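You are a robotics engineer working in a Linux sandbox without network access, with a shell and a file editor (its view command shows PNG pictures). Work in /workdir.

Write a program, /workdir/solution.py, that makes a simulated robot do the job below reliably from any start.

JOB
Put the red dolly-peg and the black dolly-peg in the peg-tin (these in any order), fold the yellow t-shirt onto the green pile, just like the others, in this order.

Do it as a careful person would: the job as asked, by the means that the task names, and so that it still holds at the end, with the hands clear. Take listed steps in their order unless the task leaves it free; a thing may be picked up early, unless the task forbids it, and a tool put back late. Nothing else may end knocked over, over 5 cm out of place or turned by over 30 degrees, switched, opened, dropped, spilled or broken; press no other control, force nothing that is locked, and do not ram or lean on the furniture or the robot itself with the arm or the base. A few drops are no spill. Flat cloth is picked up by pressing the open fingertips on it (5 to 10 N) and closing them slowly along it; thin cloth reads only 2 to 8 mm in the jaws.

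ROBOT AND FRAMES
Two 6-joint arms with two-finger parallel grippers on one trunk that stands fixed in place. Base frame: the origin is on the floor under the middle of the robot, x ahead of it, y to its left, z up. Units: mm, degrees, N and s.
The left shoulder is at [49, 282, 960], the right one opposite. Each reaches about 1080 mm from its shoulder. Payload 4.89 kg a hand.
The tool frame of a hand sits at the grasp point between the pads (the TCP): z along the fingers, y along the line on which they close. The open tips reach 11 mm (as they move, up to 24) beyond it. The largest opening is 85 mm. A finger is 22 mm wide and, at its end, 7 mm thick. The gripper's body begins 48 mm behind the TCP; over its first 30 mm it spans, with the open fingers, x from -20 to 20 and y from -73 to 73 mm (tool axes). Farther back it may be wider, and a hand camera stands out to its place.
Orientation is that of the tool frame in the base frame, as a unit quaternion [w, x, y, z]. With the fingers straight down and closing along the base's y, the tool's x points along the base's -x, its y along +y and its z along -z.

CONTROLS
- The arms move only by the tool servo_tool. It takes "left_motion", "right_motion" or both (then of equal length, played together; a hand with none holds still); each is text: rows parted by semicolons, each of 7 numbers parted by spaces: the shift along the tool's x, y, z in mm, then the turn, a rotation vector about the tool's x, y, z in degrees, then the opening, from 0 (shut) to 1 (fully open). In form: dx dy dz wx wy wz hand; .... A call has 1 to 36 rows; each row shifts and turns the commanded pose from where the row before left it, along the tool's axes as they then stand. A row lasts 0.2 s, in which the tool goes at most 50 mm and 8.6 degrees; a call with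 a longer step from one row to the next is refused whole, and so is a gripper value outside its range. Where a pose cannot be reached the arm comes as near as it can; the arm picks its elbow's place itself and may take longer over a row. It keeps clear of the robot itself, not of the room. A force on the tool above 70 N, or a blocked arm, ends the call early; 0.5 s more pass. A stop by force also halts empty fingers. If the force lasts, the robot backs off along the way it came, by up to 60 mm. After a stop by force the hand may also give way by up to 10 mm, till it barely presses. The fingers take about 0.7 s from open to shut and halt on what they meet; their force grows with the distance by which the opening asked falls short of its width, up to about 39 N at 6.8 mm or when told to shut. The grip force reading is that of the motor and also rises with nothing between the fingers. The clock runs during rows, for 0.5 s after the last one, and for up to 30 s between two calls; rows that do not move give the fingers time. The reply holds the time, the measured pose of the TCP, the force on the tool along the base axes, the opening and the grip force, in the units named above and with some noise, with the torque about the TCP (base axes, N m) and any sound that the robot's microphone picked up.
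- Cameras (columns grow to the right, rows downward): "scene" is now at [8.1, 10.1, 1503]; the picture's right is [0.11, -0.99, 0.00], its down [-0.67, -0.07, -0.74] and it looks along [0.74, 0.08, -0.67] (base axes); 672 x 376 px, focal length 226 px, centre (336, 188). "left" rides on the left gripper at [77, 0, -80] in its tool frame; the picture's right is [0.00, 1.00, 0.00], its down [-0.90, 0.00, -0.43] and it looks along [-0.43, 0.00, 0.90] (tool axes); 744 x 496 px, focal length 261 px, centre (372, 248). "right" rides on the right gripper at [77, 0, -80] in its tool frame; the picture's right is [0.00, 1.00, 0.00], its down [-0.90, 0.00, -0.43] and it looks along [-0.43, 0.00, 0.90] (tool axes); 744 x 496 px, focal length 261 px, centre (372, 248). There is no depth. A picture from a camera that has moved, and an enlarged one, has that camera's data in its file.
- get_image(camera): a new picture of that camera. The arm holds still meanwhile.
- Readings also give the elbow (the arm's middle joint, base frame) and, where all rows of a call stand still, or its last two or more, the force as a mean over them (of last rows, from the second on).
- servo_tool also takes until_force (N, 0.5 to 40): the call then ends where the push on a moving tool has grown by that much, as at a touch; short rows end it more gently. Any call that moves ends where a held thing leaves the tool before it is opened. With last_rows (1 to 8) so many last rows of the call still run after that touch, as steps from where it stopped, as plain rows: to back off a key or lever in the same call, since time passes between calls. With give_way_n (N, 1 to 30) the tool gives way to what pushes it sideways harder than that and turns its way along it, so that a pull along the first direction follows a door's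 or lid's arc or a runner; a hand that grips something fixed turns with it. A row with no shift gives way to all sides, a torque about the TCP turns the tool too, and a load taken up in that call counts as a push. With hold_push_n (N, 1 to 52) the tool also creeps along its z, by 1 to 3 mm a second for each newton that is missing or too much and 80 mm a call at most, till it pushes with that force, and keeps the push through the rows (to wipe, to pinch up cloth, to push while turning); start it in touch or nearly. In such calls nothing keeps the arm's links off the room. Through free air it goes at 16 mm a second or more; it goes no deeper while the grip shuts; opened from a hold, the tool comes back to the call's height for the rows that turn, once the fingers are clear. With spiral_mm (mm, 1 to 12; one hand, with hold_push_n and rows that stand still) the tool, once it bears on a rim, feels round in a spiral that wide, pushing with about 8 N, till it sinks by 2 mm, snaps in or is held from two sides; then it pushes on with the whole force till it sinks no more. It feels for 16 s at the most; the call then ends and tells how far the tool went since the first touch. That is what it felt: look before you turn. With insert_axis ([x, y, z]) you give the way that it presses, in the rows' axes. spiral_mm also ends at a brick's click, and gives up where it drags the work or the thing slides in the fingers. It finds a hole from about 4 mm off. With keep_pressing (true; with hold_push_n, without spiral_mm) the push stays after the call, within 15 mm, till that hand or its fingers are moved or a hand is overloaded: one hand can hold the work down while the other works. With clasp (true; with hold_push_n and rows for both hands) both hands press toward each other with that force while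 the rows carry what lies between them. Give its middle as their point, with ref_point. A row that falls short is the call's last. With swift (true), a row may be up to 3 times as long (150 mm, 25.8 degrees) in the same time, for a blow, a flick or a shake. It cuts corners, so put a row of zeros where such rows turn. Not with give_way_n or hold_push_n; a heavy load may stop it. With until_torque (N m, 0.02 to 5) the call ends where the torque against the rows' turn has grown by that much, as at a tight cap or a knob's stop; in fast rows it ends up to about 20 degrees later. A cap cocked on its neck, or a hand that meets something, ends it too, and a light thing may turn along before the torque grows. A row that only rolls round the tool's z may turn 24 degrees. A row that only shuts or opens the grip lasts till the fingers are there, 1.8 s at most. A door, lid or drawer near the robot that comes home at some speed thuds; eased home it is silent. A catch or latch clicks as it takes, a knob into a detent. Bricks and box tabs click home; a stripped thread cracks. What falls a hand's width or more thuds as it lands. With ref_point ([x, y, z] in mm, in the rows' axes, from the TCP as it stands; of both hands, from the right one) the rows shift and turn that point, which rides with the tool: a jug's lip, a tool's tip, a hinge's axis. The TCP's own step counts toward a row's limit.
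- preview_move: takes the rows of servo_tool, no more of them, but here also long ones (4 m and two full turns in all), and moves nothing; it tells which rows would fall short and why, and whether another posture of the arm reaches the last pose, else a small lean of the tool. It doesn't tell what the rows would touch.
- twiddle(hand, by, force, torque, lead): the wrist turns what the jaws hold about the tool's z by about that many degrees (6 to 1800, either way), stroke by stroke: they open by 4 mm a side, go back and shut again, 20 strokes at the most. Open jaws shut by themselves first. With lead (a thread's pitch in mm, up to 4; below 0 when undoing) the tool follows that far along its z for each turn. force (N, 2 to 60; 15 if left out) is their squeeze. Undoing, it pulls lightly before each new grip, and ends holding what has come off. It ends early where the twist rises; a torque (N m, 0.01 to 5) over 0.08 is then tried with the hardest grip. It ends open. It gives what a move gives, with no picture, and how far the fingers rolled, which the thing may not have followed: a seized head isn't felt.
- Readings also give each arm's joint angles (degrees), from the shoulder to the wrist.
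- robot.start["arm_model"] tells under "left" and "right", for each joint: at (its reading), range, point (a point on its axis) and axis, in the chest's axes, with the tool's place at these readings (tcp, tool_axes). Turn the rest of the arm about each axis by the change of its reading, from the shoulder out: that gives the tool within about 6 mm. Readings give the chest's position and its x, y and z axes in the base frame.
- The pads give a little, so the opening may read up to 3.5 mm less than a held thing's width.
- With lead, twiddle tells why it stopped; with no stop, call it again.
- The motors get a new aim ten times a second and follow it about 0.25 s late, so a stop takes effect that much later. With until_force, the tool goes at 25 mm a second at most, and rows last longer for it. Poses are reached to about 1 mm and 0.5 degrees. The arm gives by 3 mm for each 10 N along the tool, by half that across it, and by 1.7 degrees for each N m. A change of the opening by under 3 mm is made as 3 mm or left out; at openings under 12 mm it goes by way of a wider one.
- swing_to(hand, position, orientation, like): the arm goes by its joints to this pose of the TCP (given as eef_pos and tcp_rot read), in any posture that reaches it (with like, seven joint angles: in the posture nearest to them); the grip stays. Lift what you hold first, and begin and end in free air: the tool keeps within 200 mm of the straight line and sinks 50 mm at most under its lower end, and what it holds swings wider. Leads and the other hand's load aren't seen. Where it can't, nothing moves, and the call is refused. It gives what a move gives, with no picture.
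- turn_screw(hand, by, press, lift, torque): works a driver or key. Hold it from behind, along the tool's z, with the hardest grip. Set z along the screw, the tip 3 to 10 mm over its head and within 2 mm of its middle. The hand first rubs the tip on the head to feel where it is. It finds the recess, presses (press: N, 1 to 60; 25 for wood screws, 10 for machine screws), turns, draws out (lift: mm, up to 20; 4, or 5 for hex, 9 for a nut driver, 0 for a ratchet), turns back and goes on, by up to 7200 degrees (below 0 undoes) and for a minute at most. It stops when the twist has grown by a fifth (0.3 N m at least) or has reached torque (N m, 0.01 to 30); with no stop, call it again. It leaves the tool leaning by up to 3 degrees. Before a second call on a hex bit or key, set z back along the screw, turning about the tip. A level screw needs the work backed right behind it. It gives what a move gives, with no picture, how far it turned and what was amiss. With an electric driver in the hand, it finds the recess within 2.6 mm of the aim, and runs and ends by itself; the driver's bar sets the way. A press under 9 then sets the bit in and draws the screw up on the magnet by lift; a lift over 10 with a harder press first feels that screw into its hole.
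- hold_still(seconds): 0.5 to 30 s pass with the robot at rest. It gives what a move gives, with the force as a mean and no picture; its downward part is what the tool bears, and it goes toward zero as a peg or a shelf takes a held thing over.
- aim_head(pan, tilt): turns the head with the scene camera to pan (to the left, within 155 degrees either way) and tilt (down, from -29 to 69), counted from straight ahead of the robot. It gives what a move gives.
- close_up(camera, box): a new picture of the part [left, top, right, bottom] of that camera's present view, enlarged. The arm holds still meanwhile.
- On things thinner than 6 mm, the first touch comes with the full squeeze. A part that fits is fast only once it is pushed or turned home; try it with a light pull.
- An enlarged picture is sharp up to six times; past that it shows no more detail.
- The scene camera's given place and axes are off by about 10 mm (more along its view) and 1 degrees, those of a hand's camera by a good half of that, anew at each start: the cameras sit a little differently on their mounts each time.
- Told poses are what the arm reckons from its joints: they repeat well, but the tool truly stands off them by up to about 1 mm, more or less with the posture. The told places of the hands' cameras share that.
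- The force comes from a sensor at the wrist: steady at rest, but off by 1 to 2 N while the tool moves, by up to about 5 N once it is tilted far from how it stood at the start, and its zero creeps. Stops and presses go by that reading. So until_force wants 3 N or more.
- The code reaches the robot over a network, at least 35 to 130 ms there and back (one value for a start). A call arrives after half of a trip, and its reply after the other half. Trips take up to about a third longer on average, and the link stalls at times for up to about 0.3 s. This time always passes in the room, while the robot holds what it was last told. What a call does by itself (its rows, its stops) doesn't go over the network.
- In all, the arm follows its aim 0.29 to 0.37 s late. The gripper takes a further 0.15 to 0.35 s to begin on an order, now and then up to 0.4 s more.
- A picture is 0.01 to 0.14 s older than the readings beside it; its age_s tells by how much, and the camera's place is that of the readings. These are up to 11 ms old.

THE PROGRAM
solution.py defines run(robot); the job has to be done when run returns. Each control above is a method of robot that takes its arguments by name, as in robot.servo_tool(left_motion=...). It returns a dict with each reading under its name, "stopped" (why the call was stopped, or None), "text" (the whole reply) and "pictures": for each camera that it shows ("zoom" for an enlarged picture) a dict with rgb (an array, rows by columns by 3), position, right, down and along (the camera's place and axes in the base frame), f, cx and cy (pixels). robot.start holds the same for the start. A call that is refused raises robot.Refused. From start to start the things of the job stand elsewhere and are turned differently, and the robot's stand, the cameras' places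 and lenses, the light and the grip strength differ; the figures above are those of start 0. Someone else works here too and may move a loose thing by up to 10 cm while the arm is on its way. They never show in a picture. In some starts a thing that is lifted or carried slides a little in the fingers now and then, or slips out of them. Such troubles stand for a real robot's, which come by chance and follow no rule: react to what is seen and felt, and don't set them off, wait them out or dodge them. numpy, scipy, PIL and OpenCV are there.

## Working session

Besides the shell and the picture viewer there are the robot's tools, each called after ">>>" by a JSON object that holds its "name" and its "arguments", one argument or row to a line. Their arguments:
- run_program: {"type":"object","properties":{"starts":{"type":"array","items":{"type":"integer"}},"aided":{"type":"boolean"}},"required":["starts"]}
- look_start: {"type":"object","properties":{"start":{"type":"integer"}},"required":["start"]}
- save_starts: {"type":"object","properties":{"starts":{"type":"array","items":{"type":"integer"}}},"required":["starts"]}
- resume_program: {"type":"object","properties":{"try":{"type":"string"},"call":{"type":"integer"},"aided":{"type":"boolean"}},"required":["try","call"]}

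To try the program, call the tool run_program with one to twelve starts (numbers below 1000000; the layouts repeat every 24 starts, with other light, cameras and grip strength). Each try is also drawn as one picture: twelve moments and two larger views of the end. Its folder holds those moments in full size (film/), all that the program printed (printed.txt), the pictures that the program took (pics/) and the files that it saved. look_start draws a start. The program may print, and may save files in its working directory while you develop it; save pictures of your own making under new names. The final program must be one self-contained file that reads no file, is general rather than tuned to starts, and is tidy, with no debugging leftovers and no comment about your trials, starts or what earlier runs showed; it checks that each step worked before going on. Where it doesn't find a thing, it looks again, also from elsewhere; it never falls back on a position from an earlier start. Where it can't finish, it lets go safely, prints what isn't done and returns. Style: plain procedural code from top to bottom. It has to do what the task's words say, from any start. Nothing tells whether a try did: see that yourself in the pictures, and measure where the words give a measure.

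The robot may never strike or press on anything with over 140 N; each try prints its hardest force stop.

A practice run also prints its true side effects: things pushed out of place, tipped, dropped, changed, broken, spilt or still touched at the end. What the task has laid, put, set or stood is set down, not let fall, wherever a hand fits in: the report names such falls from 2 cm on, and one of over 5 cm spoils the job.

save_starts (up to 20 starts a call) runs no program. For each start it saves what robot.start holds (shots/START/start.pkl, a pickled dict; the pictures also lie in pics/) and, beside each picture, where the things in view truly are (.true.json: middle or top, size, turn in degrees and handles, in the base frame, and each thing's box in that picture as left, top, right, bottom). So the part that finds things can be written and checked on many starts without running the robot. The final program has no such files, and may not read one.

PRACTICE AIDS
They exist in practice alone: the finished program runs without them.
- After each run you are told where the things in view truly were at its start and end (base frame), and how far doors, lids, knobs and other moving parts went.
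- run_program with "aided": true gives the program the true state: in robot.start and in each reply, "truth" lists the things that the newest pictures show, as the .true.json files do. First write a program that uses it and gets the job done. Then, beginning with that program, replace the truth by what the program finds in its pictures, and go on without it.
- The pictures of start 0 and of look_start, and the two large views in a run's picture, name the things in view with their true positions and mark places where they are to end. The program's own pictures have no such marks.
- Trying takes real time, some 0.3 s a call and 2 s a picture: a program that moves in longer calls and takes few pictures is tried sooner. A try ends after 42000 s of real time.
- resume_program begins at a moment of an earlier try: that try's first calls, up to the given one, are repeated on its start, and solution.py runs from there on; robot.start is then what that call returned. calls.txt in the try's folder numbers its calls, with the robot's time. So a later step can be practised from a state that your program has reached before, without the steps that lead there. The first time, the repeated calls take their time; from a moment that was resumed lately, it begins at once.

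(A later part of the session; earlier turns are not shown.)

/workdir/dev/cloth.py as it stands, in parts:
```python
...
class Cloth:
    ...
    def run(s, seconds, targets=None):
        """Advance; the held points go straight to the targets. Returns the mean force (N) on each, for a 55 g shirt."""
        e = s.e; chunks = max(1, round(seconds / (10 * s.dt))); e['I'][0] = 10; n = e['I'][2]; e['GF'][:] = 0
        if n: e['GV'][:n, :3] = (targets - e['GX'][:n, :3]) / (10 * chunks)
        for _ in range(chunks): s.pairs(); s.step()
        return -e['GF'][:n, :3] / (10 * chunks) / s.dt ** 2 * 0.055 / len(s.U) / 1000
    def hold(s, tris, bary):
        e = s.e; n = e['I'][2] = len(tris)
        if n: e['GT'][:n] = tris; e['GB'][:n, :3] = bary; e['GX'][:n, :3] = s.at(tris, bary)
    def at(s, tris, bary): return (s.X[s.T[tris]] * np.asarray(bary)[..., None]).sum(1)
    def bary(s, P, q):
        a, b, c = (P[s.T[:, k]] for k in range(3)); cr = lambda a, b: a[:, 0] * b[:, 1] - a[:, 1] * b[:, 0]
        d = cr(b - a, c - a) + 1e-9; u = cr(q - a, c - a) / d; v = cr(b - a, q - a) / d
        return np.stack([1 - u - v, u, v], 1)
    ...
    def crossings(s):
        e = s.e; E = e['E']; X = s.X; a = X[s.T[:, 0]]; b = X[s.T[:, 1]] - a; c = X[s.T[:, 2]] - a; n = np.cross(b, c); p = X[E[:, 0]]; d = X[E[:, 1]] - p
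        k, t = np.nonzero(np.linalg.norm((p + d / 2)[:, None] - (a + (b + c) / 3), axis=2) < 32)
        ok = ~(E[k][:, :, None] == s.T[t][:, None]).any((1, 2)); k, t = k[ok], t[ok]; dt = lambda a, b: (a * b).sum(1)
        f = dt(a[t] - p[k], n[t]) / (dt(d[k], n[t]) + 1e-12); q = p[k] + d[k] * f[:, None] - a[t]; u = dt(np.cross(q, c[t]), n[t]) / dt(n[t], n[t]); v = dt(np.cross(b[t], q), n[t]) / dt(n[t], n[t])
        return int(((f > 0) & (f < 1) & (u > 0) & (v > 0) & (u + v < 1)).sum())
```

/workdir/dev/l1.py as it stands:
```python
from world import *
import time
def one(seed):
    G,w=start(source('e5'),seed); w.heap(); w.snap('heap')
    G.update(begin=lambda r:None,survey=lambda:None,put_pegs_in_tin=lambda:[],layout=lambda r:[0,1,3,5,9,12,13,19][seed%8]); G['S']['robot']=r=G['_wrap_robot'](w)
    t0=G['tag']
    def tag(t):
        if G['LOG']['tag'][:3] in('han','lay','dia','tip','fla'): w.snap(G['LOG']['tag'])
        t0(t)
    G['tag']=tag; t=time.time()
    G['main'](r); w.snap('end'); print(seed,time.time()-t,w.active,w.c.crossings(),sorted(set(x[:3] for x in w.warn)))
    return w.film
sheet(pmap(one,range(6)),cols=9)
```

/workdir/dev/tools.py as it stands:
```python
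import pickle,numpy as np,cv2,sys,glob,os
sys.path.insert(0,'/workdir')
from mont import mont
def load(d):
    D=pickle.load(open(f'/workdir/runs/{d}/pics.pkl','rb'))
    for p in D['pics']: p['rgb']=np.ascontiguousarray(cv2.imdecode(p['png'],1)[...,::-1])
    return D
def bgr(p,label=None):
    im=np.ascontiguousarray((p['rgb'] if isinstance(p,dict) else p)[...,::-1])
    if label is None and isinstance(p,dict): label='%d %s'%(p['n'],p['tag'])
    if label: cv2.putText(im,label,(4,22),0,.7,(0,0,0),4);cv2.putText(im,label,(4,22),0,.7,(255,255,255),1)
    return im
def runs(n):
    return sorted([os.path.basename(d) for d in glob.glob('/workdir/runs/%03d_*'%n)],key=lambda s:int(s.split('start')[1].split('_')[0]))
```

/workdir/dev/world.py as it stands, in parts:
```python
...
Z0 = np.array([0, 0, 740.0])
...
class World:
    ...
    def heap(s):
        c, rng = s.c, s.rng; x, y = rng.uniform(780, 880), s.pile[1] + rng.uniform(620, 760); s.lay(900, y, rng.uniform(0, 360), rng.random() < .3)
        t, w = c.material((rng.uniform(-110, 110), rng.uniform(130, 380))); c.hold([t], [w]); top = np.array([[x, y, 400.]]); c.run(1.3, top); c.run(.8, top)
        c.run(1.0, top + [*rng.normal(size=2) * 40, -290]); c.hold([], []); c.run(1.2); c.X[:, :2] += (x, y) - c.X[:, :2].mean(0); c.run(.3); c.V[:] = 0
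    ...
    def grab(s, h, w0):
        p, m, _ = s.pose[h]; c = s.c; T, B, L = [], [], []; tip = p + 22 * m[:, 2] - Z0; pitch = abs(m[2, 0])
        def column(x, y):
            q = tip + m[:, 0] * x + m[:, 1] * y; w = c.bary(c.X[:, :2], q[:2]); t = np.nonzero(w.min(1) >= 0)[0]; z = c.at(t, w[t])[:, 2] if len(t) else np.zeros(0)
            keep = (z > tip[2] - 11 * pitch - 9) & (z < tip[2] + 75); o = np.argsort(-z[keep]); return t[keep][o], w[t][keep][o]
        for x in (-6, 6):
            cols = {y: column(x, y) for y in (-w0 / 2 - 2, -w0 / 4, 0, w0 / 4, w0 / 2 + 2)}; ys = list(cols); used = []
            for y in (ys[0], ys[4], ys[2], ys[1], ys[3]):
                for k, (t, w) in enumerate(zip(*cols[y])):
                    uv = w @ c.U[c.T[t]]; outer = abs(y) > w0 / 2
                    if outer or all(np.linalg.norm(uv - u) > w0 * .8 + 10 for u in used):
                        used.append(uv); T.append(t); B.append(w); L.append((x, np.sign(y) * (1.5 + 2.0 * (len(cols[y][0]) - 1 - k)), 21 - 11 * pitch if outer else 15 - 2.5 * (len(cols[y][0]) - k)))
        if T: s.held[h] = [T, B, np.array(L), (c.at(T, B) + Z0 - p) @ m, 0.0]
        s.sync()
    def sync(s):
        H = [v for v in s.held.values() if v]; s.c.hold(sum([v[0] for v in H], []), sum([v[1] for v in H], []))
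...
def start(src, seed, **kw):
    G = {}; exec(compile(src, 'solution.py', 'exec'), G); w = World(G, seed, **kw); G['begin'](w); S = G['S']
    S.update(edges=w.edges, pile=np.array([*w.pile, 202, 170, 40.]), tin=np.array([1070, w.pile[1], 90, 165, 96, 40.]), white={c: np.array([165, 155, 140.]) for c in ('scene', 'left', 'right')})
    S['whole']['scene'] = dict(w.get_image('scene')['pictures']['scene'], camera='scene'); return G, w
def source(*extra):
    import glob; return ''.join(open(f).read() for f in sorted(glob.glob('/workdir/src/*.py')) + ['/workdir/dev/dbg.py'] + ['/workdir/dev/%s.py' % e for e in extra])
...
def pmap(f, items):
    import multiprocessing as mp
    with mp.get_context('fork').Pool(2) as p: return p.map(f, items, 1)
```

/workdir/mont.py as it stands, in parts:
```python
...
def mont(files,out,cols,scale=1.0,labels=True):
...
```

```bash
cd /workdir && ls runs && ls runs/007_start0* && cat runs/007_start0*/log.txt | tail -70 | cut -c1-260; cat shots/0/pics/*scene*.true.json | head -c 3000
```

```text
003_start0
004_start0
004_start24
005_start0
005_start1
005_start10
005_start12
005_start13
005_start18
005_start20
005_start21
005_start23
005_start3
005_start5
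005_start9
006_start0
006_start1
006_start12
006_start13
006_start19
006_start20
006_start21
006_start22
006_start23
006_start3
006_start5
006_start9
007_start0
007_start1
007_start12
007_start13
007_start19
007_start20
007_start21
007_start22
007_start23
007_start3
007_start5
007_start9
calls.txt
film
film.png
log.txt
pics
pics.pkl
printed.txt
solution.py
#40 t=52.4 real 8 rows 7 {'swift': True} r [539.9, -609.7, 1130.8] F[-0.2, 0.8, 0.6] w85.1 g0 
#41 close_up scene {'centre': [835, 323, 766], 'top_z': 813, 'own_corners': [[850, 312, 741], [835, 377, 741], [825, 418, 745], [876, 233, 741]], 'lies_open': 0.24, 'neck': [869, 433, 741]}
#42 close_up scene {'centre': [835, 323, 766], 'top_z': 813, 'own_corners': [[850, 312, 741], [835, 377, 741], [825, 418, 745], [876, 233, 741]], 'lies_open': 0.24, 'neck': [869, 433, 741]}
#43 t=56.5 real 13 rows 12 {'swift': True} r [737.5, -31.5, 842.0] F[-0.2, 0.2, 1.0] w59.9 g0 
#44 get_image right {'centre': [835, 323, 766], 'top_z': 813, 'own_corners': [[850, 312, 741], [835, 377, 741], [825, 418, 745], [876, 233, 741]], 'lies_open': 0.24, 'neck': [869, 433, 741]}
#45 t=58.4 real 7 rows 5  r [738.1, -31.3, 781.0] F[-0.2, 0.1, 0.8] w31.1 g0 
#46 t=59.9 real 6 rows 4 {'until_force': 6.0} r [738.4, -31.3, 767.4] F[0.3, 0.8, 1.4] w31.1 g0 
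#47 t=62.3 real 11 rows 6  r [738.4, -31.3, 767.5] F[0.2, 0.6, 1.7] w16.0 g39 
#48 t=63.8 real 7 rows 4  r [738.4, -31.0, 837.0] F[0.4, 0.9, 0.6] w16.0 g39 
#49 t=69.9 real 31 rows 26  r [817.3, -349.2, 870.8] F[-0.5, 0.0, -0.1] w16.0 g39 
#50 get_image right {'centre': [835, 323, 766], 'top_z': 813, 'own_corners': [[850, 312, 741], [835, 377, 741], [825, 418, 745], [876, 233, 741]], 'lies_open': 0.24, 'neck': [869, 433, 741]}
#51 t=72.6 real 15 rows 9  r [1045.8, -327.6, 826.7] F[-0.3, -0.2, 0.5] w16.0 g39 
#52 t=75.2 real 13 rows 10 {'until_force': 4.0} r [1045.4, -327.5, 782.2] F[0.0, 0.0, 1.2] w16.0 g39 
#53 t=77.3 real 7 rows 5  r [1045.4, -327.4, 783.5] F[-0.7, -0.1, 0.8] w28.0 g0 
#54 t=79.5 real 6 rows 8  r [985.4, -332.6, 892.8] F[-0.1, -0.3, 0.7] w27.7 g0 
#55 t=81.8 real 7 rows 8 {'swift': True} r [903.6, -351.7, 970.7] F[-0.3, 0.5, 0.4] w85.1 g0 
#56 get_image right {'centre': [835, 323, 766], 'top_z': 813, 'own_corners': [[850, 312, 741], [835, 377, 741], [825, 418, 745], [876, 233, 741]], 'lies_open': 0.24, 'neck': [869, 433, 741]}
#57 close_up right {'centre': [835, 323, 766], 'top_z': 813, 'own_corners': [[850, 312, 741], [835, 377, 741], [825, 418, 745], [876, 233, 741]], 'lies_open': 0.24, 'neck': [869, 433, 741]}
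#58 t=85.0 real 9 rows 7 {'swift': True} r [541.4, -609.0, 1130.4] F[-0.1, 0.6, 0.3] w85.1 g0 
   edges [588.0, -705.0, 705.0] tin [1053.5, -340.9, 86.8, 163.3, 94.8, 36.4] pile [756.9, -356.9, -11.6, 198.9, 170.6, 39.7] left over [] {'opening': 30.0, 'push': False, 'closing_rows': 5}
   == heap
#59 close_up scene {'centre': [835, 323, 766], 'top_z': 813, 'own_corners': [[850, 312, 741], [835, 377, 741], [825, 418, 745], [876, 233, 741]], 'lies_open': 0.24, 'neck': [869, 433, 741]}
   == pinch0
#60 t=87.8 real 9 rows 10 {'swift': True} l [884.0, 226.9, 868.5] F[0.0, 0.3, 0.6] w85.1 g0 
#61 get_image left {'centre': [835, 323, 766], 'top_z': 813, 'own_corners': [[850, 312, 741], [835, 377, 741], [825, 418, 745], [876, 233, 741]], 'lies_open': 0.24, 'neck': [869, 433, 741]}
   tip [884.4, 227.0] -> [880.0, 217.1]
#62 t=89.8 real 26 rows 6  l [880.2, 217.7, 772.1] F[-0.5, 0.1, 1.5] w30.0 g0 
#63 t=97.7 real 434 rows 10  l [880.4, 217.5, 767.9] F[-2.4, -0.8, 9.1] w7.3 g9 
#64 get_image left {'centre': [836, 322, 764], 'top_z': 811, 'own_corners': [[850, 312, 741], [835, 377, 741], [825, 417, 746], [882, 235, 741]], 'lies_open': 0.24, 'neck': [869, 433, 741]}
   == hang0
#65 t=101.2 real 148 rows 14 {'swift': True} l [725.3, -136.3, 1391.4] F[1.4, -1.3, -0.7] w5.9 g4 
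#66 t=102.3 real 33 rows 0 {'seconds': 0.5} l [725.0, -136.0, 1391.6] F[1.7, -0.7, -0.3] w5.9 g5 r [540.7, -609.2, 1130.5] F[-0.4, 0.1, 0.3] w85.1 g0 
#67 close_up scene {'centre': [726, -139, 1142], 'top_z': 1394, 'own_corners': [[801, -124, 1095], [658, -192, 935], [683, -109, 929], [744, -144, 1362]], 'lies_open': 0.12, 'neck': [788, -100, 1148]}
   hang 512.5 None
   == lay0
#68 t=106.9 real 237 rows 19  l [737.5, 336.1, 782.4] F[-0.7, -1.0, 1.8] w5.9 g5 
#69 close_up scene {'centre': [713, 151, 755], 'top_z': 790, 'own_corners': [[767, 156, 742], [671, -70, 760], [687, -38, 742], [744, 347, 748]], 'lies_open': 0.34, 'neck': [711, 172, 742]}
   laid [689.8, -67.4] [685.8, -48.7] 387.9
#70 t=108.8 real 200 rows 3  l [737.5, 335.9, 782.5] F[-0.3, -0.2, 1.4] w33.9 g0 
#71 t=109.9 real 114 rows 2  l [737.5, 335.6, 852.0] F[-0.6, -0.9, 0.0] w33.9 g0 
   == pinch1
#72 t=112.1 real 16 rows 7 {'swift': True} l [686.0, -48.8, 868.8] F[0.1, -0.3, 0.9] w85.1 g0 
#73 get_image left {'centre': [713, 151, 755], 'top_z': 789, 'own_corners': [[766, 158, 742], [672, -70, 758], [687, -38, 742], [752, 344, 741]], 'lies_open': 0.35, 'neck': [710, 172, 742]}
   tip [685.8, -48.7] -> [673.2, -56.7]
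#74 t=114.1 real 65 rows 6  l [673.8, -55.9, 771.7] F[-0.4, 0.4, 1.5] w30.5 g0 
#75 t=118.2 real 373 rows 10  l [675.0, -56.8, 766.7] F[1.0, -0.4, 5.0] w3.1 g39 
#76 get_image left {'centre': [713, 149, 754], 'top_z': 789, 'own_corners': [[767, 158, 742], [674, -69, 742], [683, -32, 741], [752, 344, 741]], 'lies_open': 0.35, 'neck': [710, 172, 742]}
   == hang1
#77 t=121.4 real 289 rows 12 {'swift': True} l [725.6, -135.3, 1391.6] F[1.8, -1.8, -0.5] w3.1 g39 
#78 t=122.4 real 68 rows 0 {'seconds': 0.5} l [725.5, -135.3, 1391.2] F[1.5, -1.8, -0.4] w3.1 g39 r [541.0, -609.2, 1130.4] F[0.3, -0.1, 0.9] w85.1 g0 
#79 close_up scene {'centre': [732, -135, 1160], 'top_z': 1392, 'own_corners': [[829, -170, 1102], [745, -158, 1387], [749, -156, 1358], [688, -114, 897]], 'lies_open': 0.11, 'neck': [774, -174, 1097]}
   hang 534.5 None
   == lay1
#80 t=127.2 real 470 rows 20  l [737.2, 358.3, 782.4] F[-1.0, -1.8, 1.6] w3.1 g38 
   Traceback (most recent call last):
  File "solution.py", line 922, in run
    main(_wrap_robot(robot))
    ~~~~^^^^^^^^^^^^^^^^^^^^
  File "solution.py", line 968, in main
    points = cloth_points(table_view())
                          ~~~~~~~~~~^^
  File "solution.py", line 398, in table_view
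    return take("scene", [above((x, y), 0.0) for x in (near - 20, 1250.0) for y in (right + 100, left)])
  File "solution.py", line 231, in take
    reply = robot.close_up(camera=camera, box=[int(v) for v in (*low, *high)])
  File "solution.py", line 892, in call
    if time.time() - LOG['t0'] > LOG['limit']: raise TimeoutError('dev time limit')
                                               ^^^^^^^^^^^^^^^^^^^^^^^^^^^^^^^^^^^^
TimeoutError: dev time limit

{"time_s": 0.0, "things": [{"name": "red dolly-peg", "centre": [729.0, 54.0, 748.0], "size": [100.0, 16.0, 16.0], "yaw": 180.0, "tilt": 0, "foot_top_z": [740.0, 756.0], "box": [338, 194, 343, 212]}, {"name": "peg tin", "top": [1048.0, -340.0, 744.0], "size": [164.0, 94.0], "yaw": -94.0}, {"name": "black dolly-peg", "centre": [738.0, -31.0, 748.0], "size": [100.0, 16.0, 16.0], "yaw": 94.0, "tilt": 0, "foot_top_z": [740.0, 756.0], "box": [348, 200, 369, 205]}, {"name": "yellow harvest t-shirt", "centre": [835.0, 323.0, 766.0], "corners": [[903.0, 207.0, 747.0], [900.0, 418.0, 748.0], [739.0, 390.0, 745.0], [747.0, 273.0, 763.0]], "top_z": 813.0, "own_corners": [[850.0, 312.0, 741.0], [835.0, 377.0, 741.0], [825.0, 418.0, 745.0], [876.0, 233.0, 741.0]], "lies_open": 0.24, "neck": [869.0, 433.0, 741.0], "box": [262, 171, 314, 198]}, {"name": "folded harvest t-shirt", "centre": [765.0, -362.0, 771.0], "size": [189.0, 229.0, 21.0], "yaw": -101.0, "tilt": 0, "foot_top_z": [761.0, 782.0], "box": [411, 183, 452, 222]}, {"name": "folded harvest t-shirt", "centre": [763.0, -362.0, 750.0], "size": [189.0, 229.0, 21.0], "yaw": -104.0, "tilt": 0, "foot_top_z": [738.0, 762.0], "box": [408, 195, 448, 226]}]}
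```

View /workdir/start0/pics/000_scene.png

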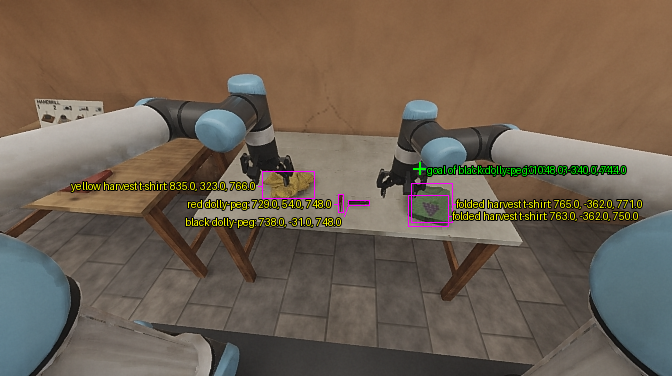

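```bash
cd /workdir && cat dev/t7b.py mont.py && cat > dev/t7e.py <<'E'
from tools import *
ims=[]
for d in runs(7)[:6]:
    D=load(d)
    ps=[p for p in D['pics'] if p['tag'] and p['camera']=='scene']
    row=[bgr(p) for p in ps][:4]
    ims+= row+[np.zeros_like(row[0])]*(4-len(row))
print(ims[0].shape)
mont([cv2.resize(i,(500,280)) for i in ims],'v/a.png',4)
E
cd dev && python3 t7e.py; ls v 2>/dev/null; cd ..; cd /workdir && python3 dev/t7e.py
```

```text
import sys; sys.path.insert(0,'dev')
from tools import *
G={}; exec(open('src/a_base.py').read()+open('src/b_see.py').read(),G); S=G['S']
def marks(p,im):
    S['mount']=p['mount']
    t=[t for t in p['truth'] if 'yellow' in t['name']]
    if t:
        t=t[0]
        for n,c in zip(('H1','H2','S1','S2','N'),t['own_corners']+[t['neck']]):
            u=G['project'](p,np.array(c)).astype(int); cv2.circle(im,tuple(u),3,(0,0,255),-1); cv2.putText(im,n,tuple(u+4),0,.45,(255,0,0),1)
    return im
if __name__=='__main__':
  ims=[]
  for r in runs(7):
    D=load(r)
    for p in D['pics']:
        if p['tag']=='pinch1' and p['camera']=='left':
            ims.append(marks(p,bgr(p,r[9:]+' '+p['tag']))[:360,100:644]); break
  mont(ims[:12],'v/a.png',3,1.0)
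import sys,cv2,numpy as np
def mont(files,out,cols,scale=1.0,labels=True):
    ims=[cv2.imread(f) if isinstance(f,str) else f for f in files]
    ims=[cv2.resize(i,None,fx=scale,fy=scale,interpolation=cv2.INTER_AREA if scale<1 else cv2.INTER_CUBIC) for i in ims]
    h=max(i.shape[0] for i in ims);w=max(i.shape[1] for i in ims)
    rows=(len(ims)+cols-1)//cols
    M=np.zeros((rows*h,cols*w,3),np.uint8)
    for k,i in enumerate(ims):
        r,c=divmod(k,cols);M[r*h:r*h+i.shape[0],c*w:c*w+i.shape[1]]=i
        if labels and isinstance(files[k],str): cv2.putText(M,files[k][-34:],(c*w+3,r*h+12),0,0.4,(255,255,255),1)
    cv2.imwrite(out,M)
if __name__=='__main__':
    mont(sys.argv[4:],sys.argv[1],int(sys.argv[2]),float(sys.argv[3]))
(376, 672, 3)
(376, 672, 3)
```

View /workdir/v/a.png

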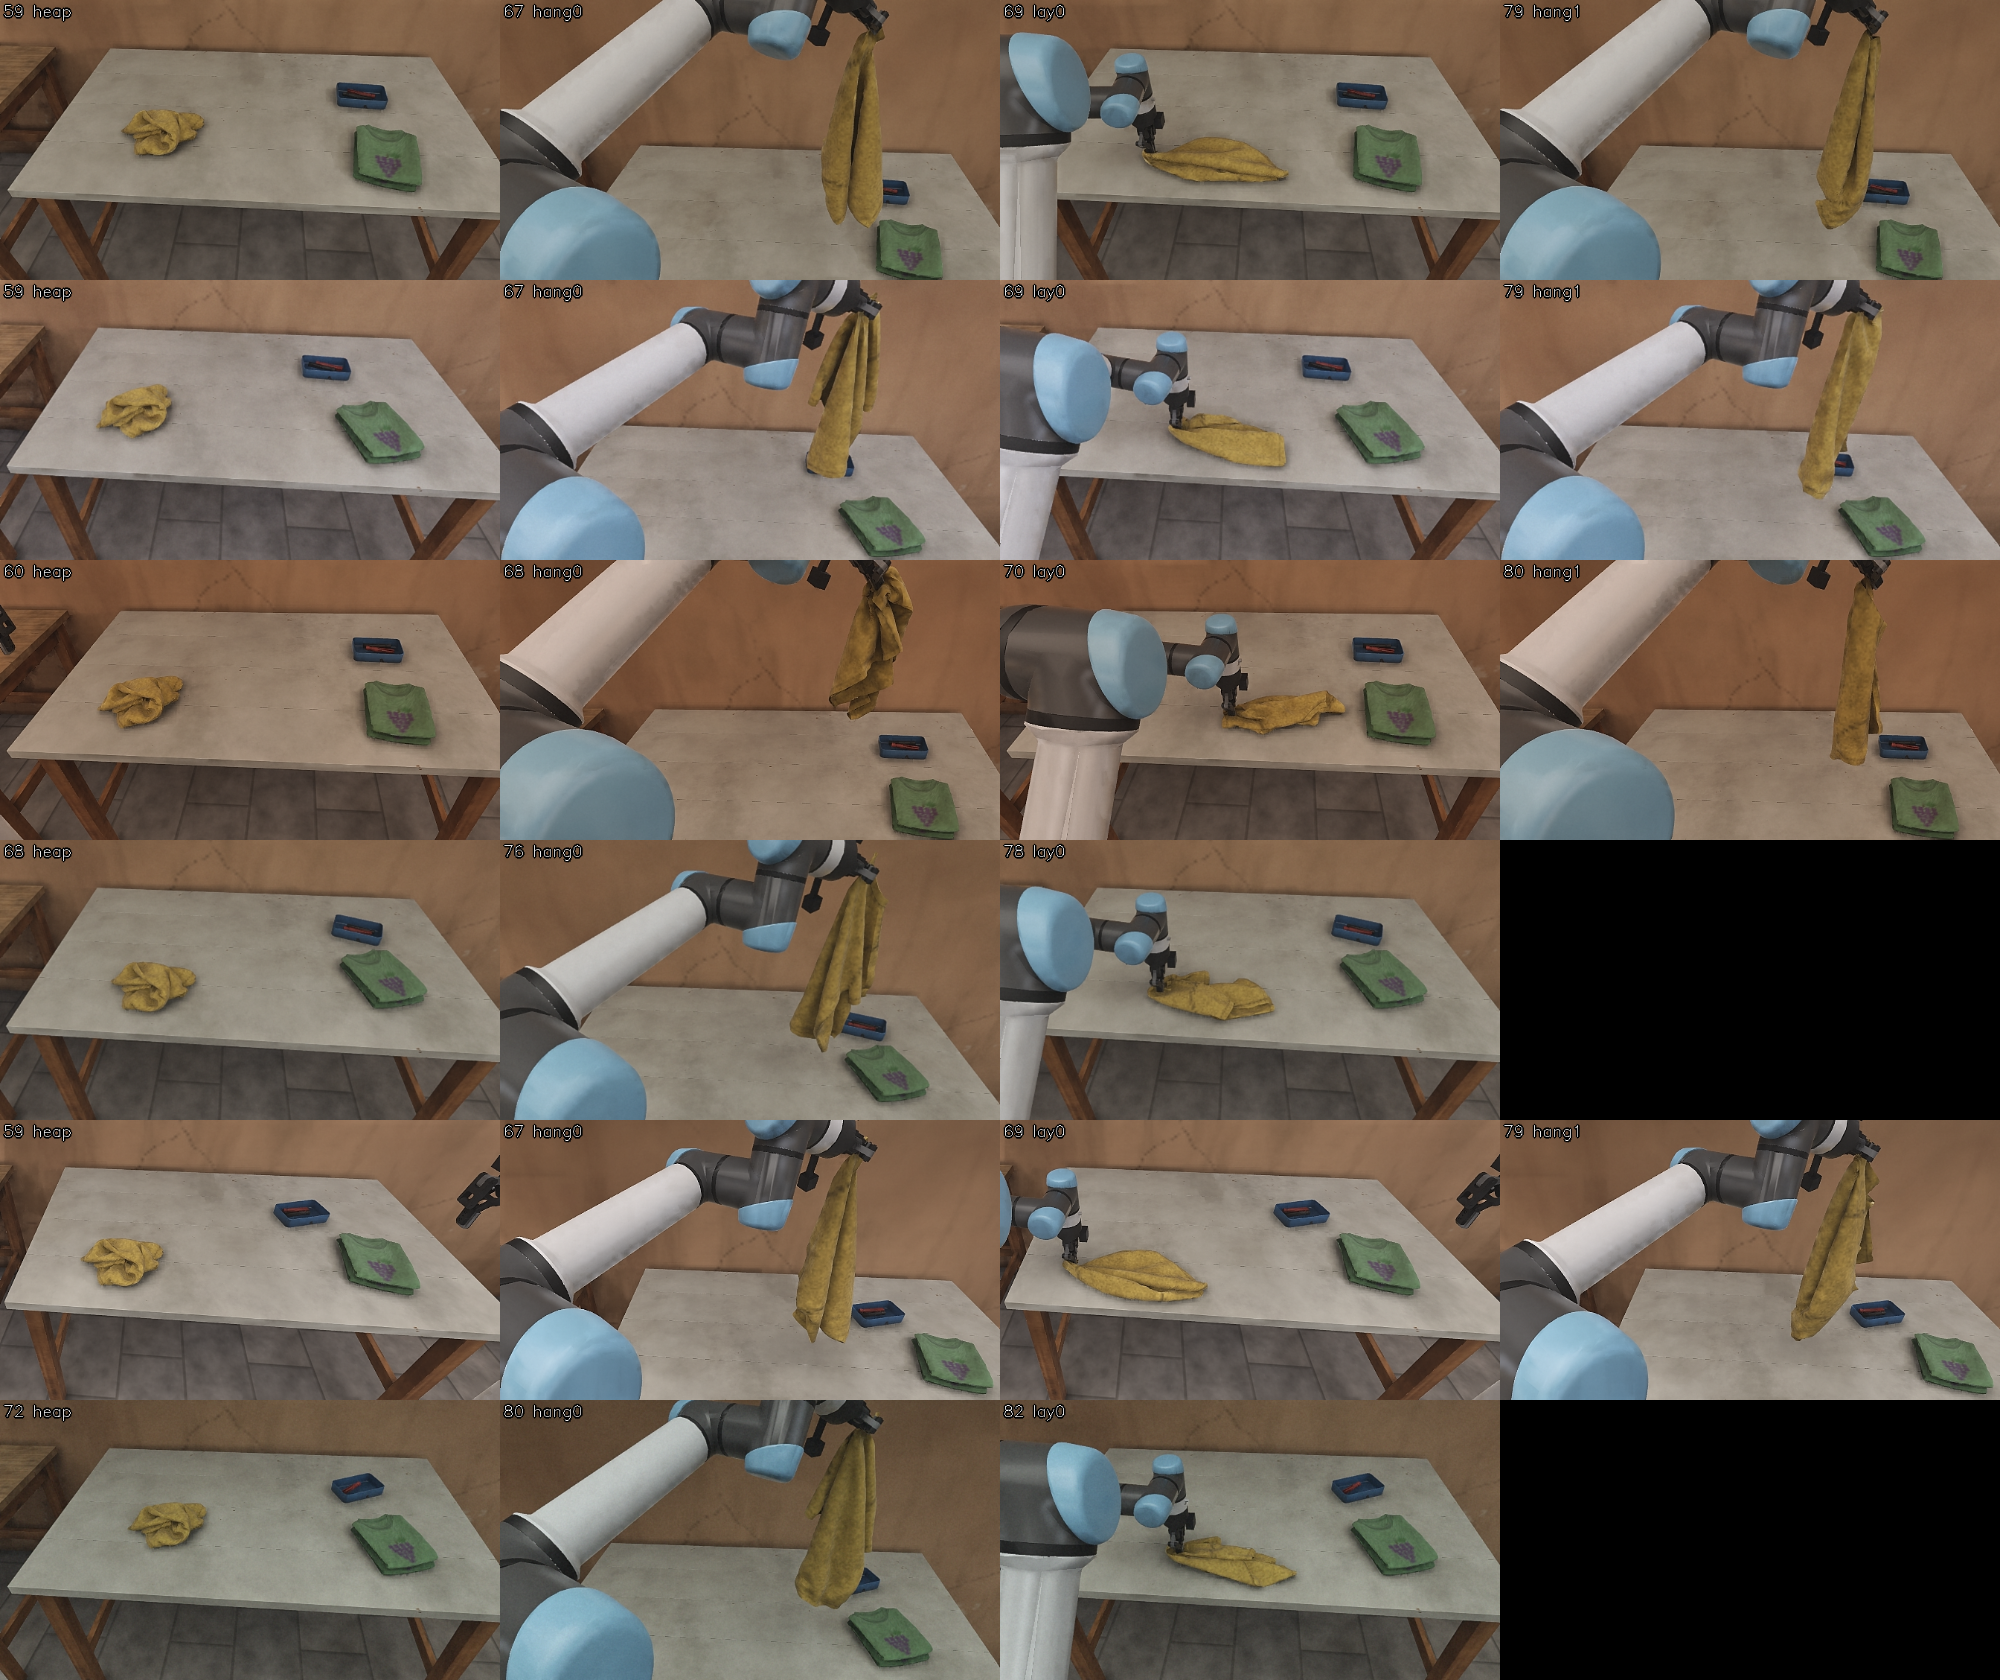

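```bash
cd /workdir && cat > /tmp/l.py <<'E'
import json,glob,numpy as np
for k in range(24):
    T=json.load(open(glob.glob(f'shots/{k}/pics/*scene*.true.json')[0]))['things']
    g=lambda n:[t for t in T if n in t['name']]
    y=g('yellow');p=g('folded');t=g('tin')
    s=''
    if y:
        y=y[0];c=np.array(y['centre'][:2]);oc=np.array(y['own_corners']+[y['neck']])[:,:2]
        d=oc[4]-oc[3]
        s='heap %s S2 %s neck %s axis %.0f len %.0f open %.2f top %d'%(c,oc[3],oc[4],np.degrees(np.arctan2(d[1],d[0])),np.hypot(*d),y['lies_open'],y['top_z'])
    print(k,'pile',p and (p[0]['centre'][:2],p[0]['yaw']+90),'tin',t and t[0]['top'][:2],s)
E
python3 /tmp/l.py; grep -h edges runs/007*/log.txt | cut -c1-50
```

```text
0 pile ([765.0, -362.0], -11.0) tin [1048.0, -340.0] heap [835. 323.] S2 [876. 233.] neck [869. 433.] axis 92 len 200 open 0.24 top 813
1 pile ([785.0, -456.0], 15.0) tin [1100.0, -369.0] heap [828. 282.] S2 [913. 232.] neck [792. 391.] axis 127 len 200 open 0.24 top 813
2 pile ([800.0, -304.0], 3.0) tin [1078.0, -333.0] heap [783. 381.] S2 [830. 295.] neck [808. 493.] axis 96 len 199 open 0.24 top 813
3 pile ([778.0, -295.0], -5.0) tin [1072.0, -287.0] heap [795. 479.] S2 [861. 406.] neck [793. 594.] axis 110 len 200 open 0.24 top 813
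4 pile ([795.0, -330.0], -1.0) tin [1008.0, -269.0] heap [794. 374.] S2 [854. 296.] neck [802. 489.] axis 105 len 200 open 0.24 top 813
5 pile ([849.0, -488.0], 19.0) tin [1092.0, -479.0] heap [763. 218.] S2 [795. 125.] neck [807. 324.] axis 87 len 199 open 0.24 top 813
6 pile ([799.0, -431.0], -24.0) tin [1082.0, -405.0] heap [833. 268.] S2 [881. 182.] neck [858. 381.] axis 97 len 200 open 0.23 top 813
7 pile ([846.0, -330.0], -12.0) tin [1079.0, -347.0] heap [862. 300.] S2 [930. 229.] neck [858. 415.] axis 111 len 199 open 0.24 top 813
8 pile [] tin [1021.0, -360.0] heap [780. 279.] S2 [854. 213.] neck [766. 393.] axis 116 len 200 open 0.24 top 813
9 pile [] tin [1058.0, -562.0] heap [769.  73.] S2 [810. -17.] neck [803. 182.] axis 92 len 199 open 0.24 top 813
10 pile ([784.0, -365.0], -30.0) tin [1075.0, -369.0] heap [888. 307.] S2 [951. 231.] neck [892. 422.] axis 107 len 200 open 0.24 top 813
11 pile ([761.0, -395.0], 2.0) tin [1030.0, -445.0] heap [851. 279.] S2 [893. 190.] neck [882. 390.] axis 93 len 200 open 0.24 top 813
12 pile ([825.0, -400.0], 18.0) tin [1106.0, -352.0] heap [869. 300.] S2 [929. 222.] neck [878. 415.] axis 105 len 200 open 0.24 top 813
13 pile ([785.0, -525.0], 23.0) tin [1038.0, -514.0] heap [834. 125.] S2 [866.  31.] neck [880. 231.] axis 86 len 200 open 0.24 top 813
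14 pile ([810.0, -376.0], 9.0) tin [1071.0, -335.0] heap [846. 325.] S2 [927. 269.] neck [819. 436.] axis 123 len 199 open 0.24 top 813
15 pile [] tin [1037.0, -271.0] heap [759. 292.] S2 [812. 208.] neck [779. 405.] axis 100 len 200 open 0.24 top 813
16 pile ([793.0, -290.0], 21.0) tin [1043.0, -223.0] heap [842. 359.] S2 [913. 291.] neck [832. 474.] axis 114 len 200 open 0.24 top 813
17 pile [] tin [1087.0, -439.0] heap [846. 209.] S2 [901. 126.] neck [862. 323.] axis 101 len 201 open 0.24 top 813
18 pile ([760.0, -511.0], 2.0) tin [1066.0, -349.0] heap [835. 294.] S2 [919. 241.] neck [804. 405.] axis 125 len 200 open 0.24 top 813
19 pile ([761.0, -195.0], 8.0) tin [1030.0, -147.0] heap [817. 544.] S2 [883. 470.] neck [818. 659.] axis 109 len 200 open 0.24 top 813
20 pile ([846.0, -184.0], -16.0) tin [] heap [786. 458.] S2 [873. 412.] neck [745. 566.] axis 130 len 200 open 0.24 top 813
21 pile ([790.0, -252.0], 25.0) tin [1082.0, -327.0] heap [817. 314.] S2 [884. 241.] neck [817. 429.] axis 110 len 200 open 0.24 top 813
22 pile [] tin [1074.0, -191.0] heap [848. 424.] S2 [900. 340.] neck [867. 537.] axis 100 len 200 open 0.24 top 813
23 pile ([780.0, -223.0], 26.0) tin [1066.0, -192.0] heap [817. 475.] S2 [898. 418.] neck [790. 586.] axis 123 len 200 open 0.24 top 813
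   edges [588.0, -705.0, 705.0] tin [1053.5, -340.
   edges [590.0, -805.0, 605.0] tin [1107.8, -370.
   edges [590.0, -705.0, 700.0] tin [1111.3, -354.
   edges [590.0, -955.0, 455.0] tin [1040.7, -515.
   edges [590.0, -500.0, 905.0] tin [1033.7, -148.
   edges [590.0, -605.0, 800.0] tin [1075.1, -257.
   edges [590.0, -705.0, 705.0] tin [1085.7, -328.
   edges [638.0, -660.0, 750.0] tin [1078.8, -194.
   edges [590.0, -610.0, 805.0] tin [1074.0, -193.
   edges [590.0, -605.0, 800.0] tin [1080.2, -290.
   edges [590.0, -805.0, 600.0] tin [1096.1, -482.
   edges [590.0, -1005.0, 400.0] tin [1065.3, -565
```

```bash
cd /workdir && cp src/d_cloth.py dev/old_d_cloth.py && python3 - <<'E'
import re
s=open('dev/world.py').read()
a=s.index("        for x in (-6, 6):"); b=s.index("        s.sync()\n    def sync")
s=s[:a]+'''        for x in (-7, 7):
            used = []
            for y in (0, -w0 / 4, w0 / 4, -w0 / 2, w0 / 2):
                for t, w in zip(*column(x, y)):
                    uv = w @ c.U[c.T[t]]
                    if all(np.linalg.norm(uv - u) > w0 * .55 + 6 for u in used): used.append(uv); T.append(t); B.append(w)
        if T:
            now = c.at(T, B); goal = now.copy(); order = np.argsort(np.argsort(now[:, 2])) // 2
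            goal[:, 2] = np.minimum(now[:, 2], now[:, 2].min() * .5 + 0.5 + 4.0 * order) + 1.0
            s.held[h] = [T, B, (goal + Z0 - p) @ m, (now + Z0 - p) @ m, 0.0]
'''+s[b:]
open('dev/world.py','w').write(s)
E
python3 dev/l1.py; python3 - <<'E'
import pickle,numpy as np
s=pickle.load(open('/workdir/shots/0/start.pkl','rb'))
for j in s['arm_model']['left']['joints'] if 'joints' in s['arm_model']['left'] else [s['arm_model']['left']]: print(j)
E
grep -h -A3 "== pinch0" runs/007_start{1,3,12,13,20,22}/log.txt | head -0; grep -h "rows 1[03] " runs/007_start*/log.txt | grep " l \[" | grep -v swift | cut -c1-130 | head -30
```

```text
no diagonal
0 28.382728815078735 58.80000000000037 217 []
no diagonal
3 29.20917510986328 58.00000000000036 200 []
done 0.64 sim 79.49999999999984
5 24.983346700668335 63.10000000000045 43 []
no diagonal
1 25.699127435684204 57.60000000000035 137 []
no diagonal
2 25.02042579650879 57.60000000000035 79 []
done 0.66 sim 79.1000567904603
4 24.460981845855713 62.300056790460935 73 [('reach', 'right', 'flat')]
{'at': [4.41, -4.32, 0.0, 105.6, 101.29, 89.98, 4.36], 'range': [[-170.0, 170.0], [-95.0, 112.0], [0.0, 0.0], [2.0, 164.0], [-66.0, 273.0], [-170.0, 170.0], [-175.0, 175.0]], 'point': [[60.0, 420.0, 0.0], [49.4, 282.4, 0.0], [49.4, 282.4, 0.0], [27.5, 415.5, 423.8], [410.8, 385.9, 347.1], [401.1, 259.3, 347.1], [500.8, 251.6, 247.2]], 'axis': [[0.0, 0.0, -1.0], [0.0769, 0.997, 0.0], [0.0, 0.0, 0.0], [0.0769, 0.997, 0.0], [-0.0769, -0.997, 0.0], [0.997, -0.0769, 0.0003], [-0.0002, 0.0004, 1.0]], 'slides': [False, False, False, False, False, False, False], 'tcp': [500.8, 251.5, 105.1], 'tool_axes': [[-1.0, 0.0008, -0.0002], [0.0008, 1.0, -0.0004], [0.0002, -0.0004, -1.0]]}
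#63 t=97.7 real 434 rows 10  l [880.4, 217.5, 767.9] F[-2.4, -0.8, 9.1] w7.3 g9 
#75 t=118.2 real 373 rows 10  l [675.0, -56.8, 766.7] F[1.0, -0.4, 5.0] w3.1 g39 
#63 t=96.0 real 213 rows 10  l [801.3, 382.4, 768.3] F[-0.4, -0.4, 7.9] w5.9 g15 
#75 t=119.1 real 420 rows 10  l [696.0, -165.1, 768.9] F[-0.3, 1.2, 5.9] w6.9 g21 
#63 t=92.3 real 222 rows 13  l [869.7, 12.4, 768.2] F[-0.8, -0.1, 4.7] w5.2 g26 
#75 t=116.3 real 598 rows 13  l [614.2, -125.4, 767.3] F[-0.1, -0.1, 4.1] w2.2 g34 
#78 t=126.3 real 471 rows 13  l [792.7, 658.6, 766.5] F[0.8, -0.1, 3.6] w5.2 g6 
#90 t=147.7 real 353 rows 13  l [657.6, 104.7, 766.7] F[0.0, 0.0, 2.7] w3.7 g32 
#63 t=107.8 real 573 rows 13  l [820.5, 385.2, 770.5] F[-3.1, -0.1, 12.9] w8.4 g10 
#75 t=140.1 real 876 rows 13  l [733.5, 13.6, 766.0] F[1.1, 0.3, 4.5] w7.3 g4 
#64 t=101.4 real 279 rows 10  l [826.1, 398.0, 769.5] F[-0.5, -0.2, 11.6] w8.4 g14 
#76 t=121.4 real 261 rows 10  l [777.3, -129.9, 764.7] F[0.0, -0.5, 1.6] w4.1 g21 
```

View /workdir/v/a.png

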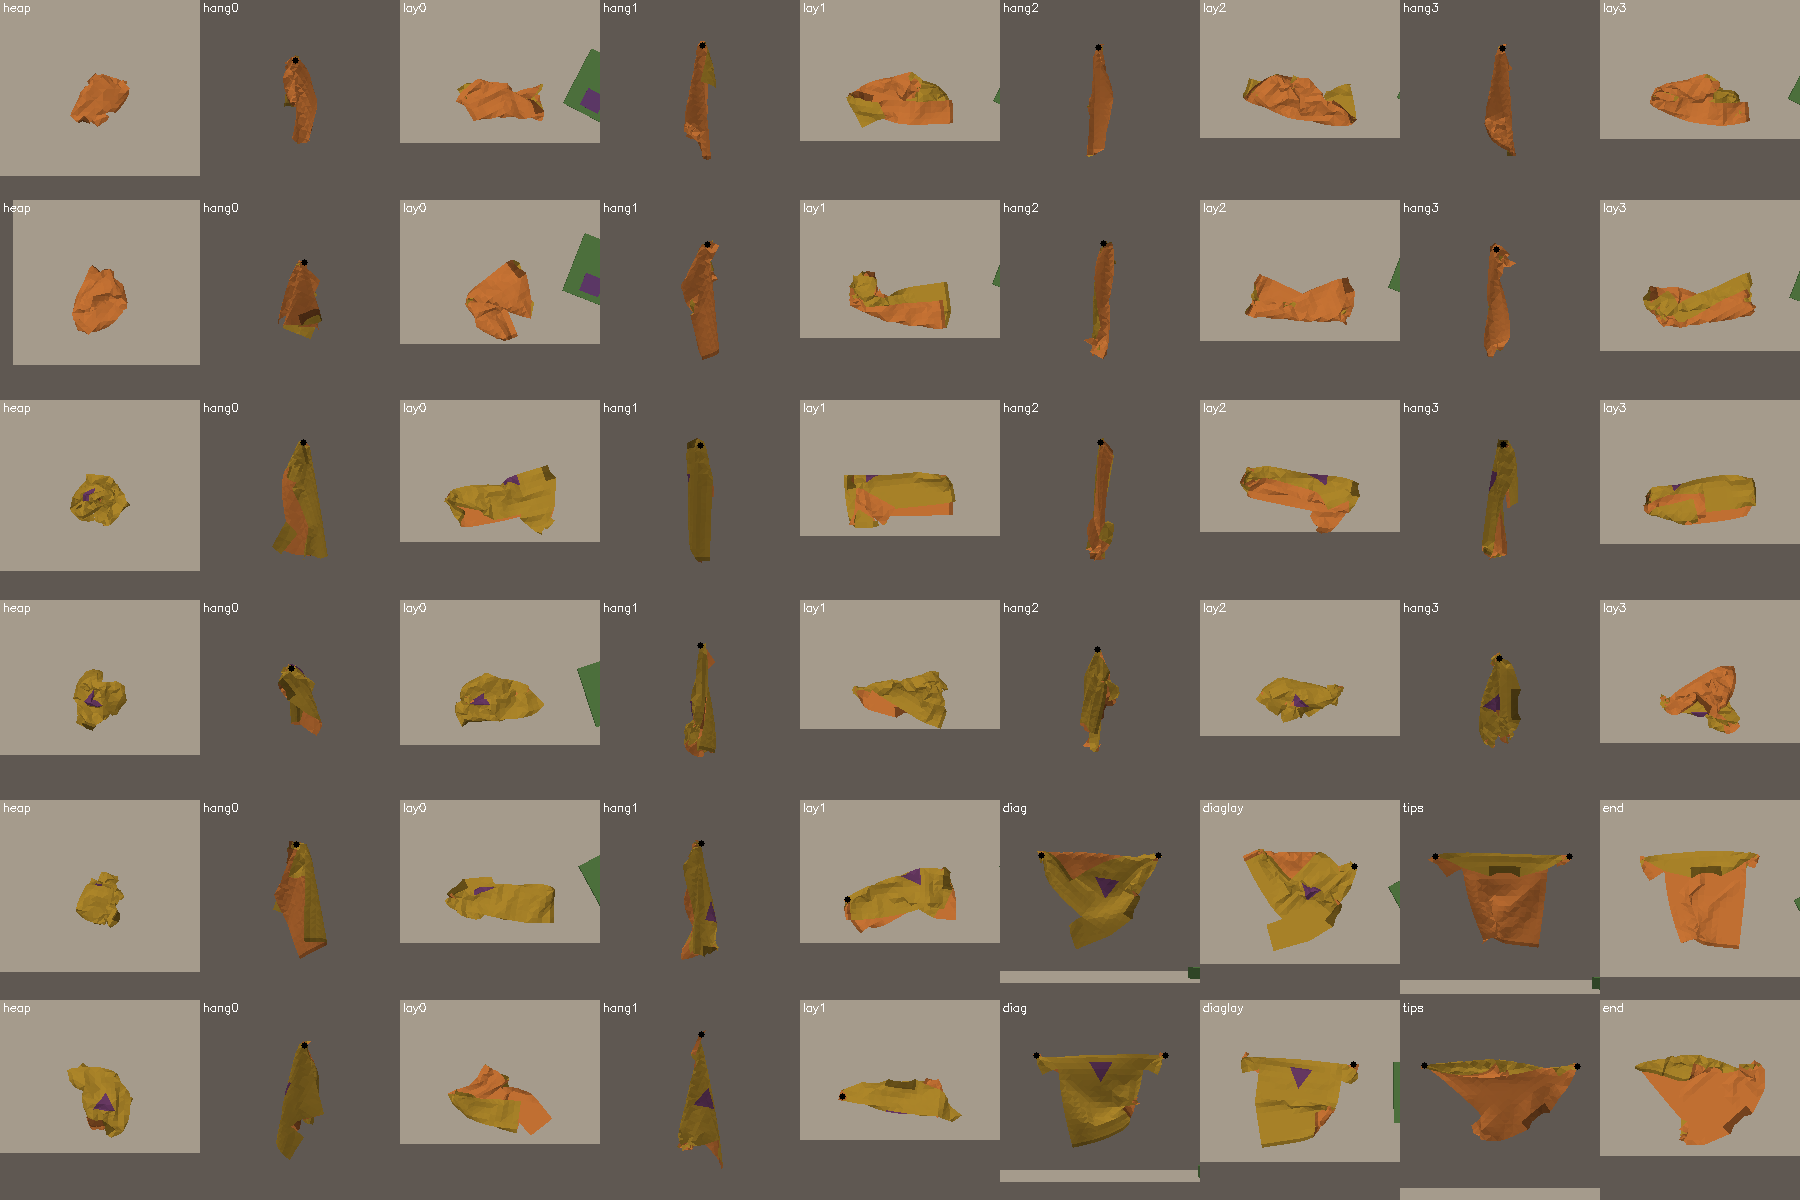

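```bash
cd /workdir && cat > dev/l2.py <<'E'
from world import *
import time,sys
def one(a):
    seed,kw,env=a
    G,w=start(source('e5'),seed,**kw); c=w.c; rng=w.rng; out=[]; t0=time.time()
    w.heap(); out.append(c.crossings())
    for k in range(3):
        i=rng.integers(len(c.U)); q=c.X[i,:2]
        wb=c.bary(c.X[:,:2],q+.3); t=np.nonzero(wb.min(1)>=0)[0]
        if not len(t): continue
        t=t[np.argmax(c.at(t,wb[t])[:,2])]; c.hold([t],[wb[t]]); p=c.at([t],[wb[t]])
        c.run(2,np.array([[800,0,560.]])); c.run(.6,np.array([[800,0,560.]])); out.append(c.crossings())
        c.run(2.5,np.array([[800,450,15.]])); out.append(c.crossings()); c.hold([],[]); c.run(.7); out.append(c.crossings())
    return out,round(time.time()-t0,1)
for kw in ({},dict(bend=22.),dict(soft=1.0),dict(dt=.0005),dict(soft=1.0,shear=.1),dict(spacing=25.)):
    print(kw,pmap(one,[(s,kw,0) for s in range(4)]))
E
python3 dev/l2.py
```

```text
{} [([0, 0, 0, 0, 0, 0, 0, 0, 0, 0], 9.8), ([0, 6, 6, 6, 6, 6, 6, 6, 6, 6], 9.3), ([0, 0, 5, 5, 7, 7, 7, 7, 10, 10], 9.3), ([0, 0, 0, 0, 0, 3, 3, 0, 0, 0], 9.3)]
{'bend': 22.0} [([0, 0, 2, 2, 0, 7, 7, 5, 5, 5], 9.7), ([0, 0, 0, 0, 0, 0, 0, 0, 2, 2], 9.4), ([0, 0, 0, 0, 0, 0, 0, 0, 12, 12], 8.6), ([0, 0, 0, 0, 0, 0, 0, 0, 0, 0], 9.0)]
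{'soft': 1.0} [([5, 5, 16, 16, 13, 15, 15, 13, 31, 31], 8.9), ([2, 6, 11, 11, 8, 5, 5, 4, 16, 16], 9.4), ([0, 2, 2, 2, 0, 0, 0, 2, 0, 0], 9.1), ([18, 17, 395, 372, 357, 360, 360, 366, 381, 376], 10.9)]
{'dt': 0.0005} [([0, 0, 0, 0, 0, 0, 0], 9.9), ([0, 0, 0, 0, 0, 0, 0, 0, 0, 0], 14.0), ([0, 0, 0, 0, 0, 0, 0, 0, 0, 0], 13.4), ([0, 0, 0, 0, 0, 0, 0, 0, 3, 3], 14.1)]
{'soft': 1.0, 'shear': 0.1} [([0, 0, 2, 2, 2, 2, 2, 4, 4, 4], 9.0), ([0, 0, 0, 0, 0, 0, 0, 0, 0, 0], 8.9), ([0, 0, 0, 0, 2, 2, 2, 0, 0, 0], 9.8), ([0, 0, 0, 0, 0, 0, 0], 6.7)]
{'spacing': 25.0} [([0, 0, 0, 0, 0, 0, 0, 0, 0, 0], 5.2), ([0, 0, 5, 5, 9, 13, 15, 15, 13, 13], 5.2), ([0, 0, 17, 20, 20, 15, 15, 15, 15, 15], 5.7), ([2, 5, 9, 7, 3, 3, 3, 3, 9, 9], 5.3)]
```

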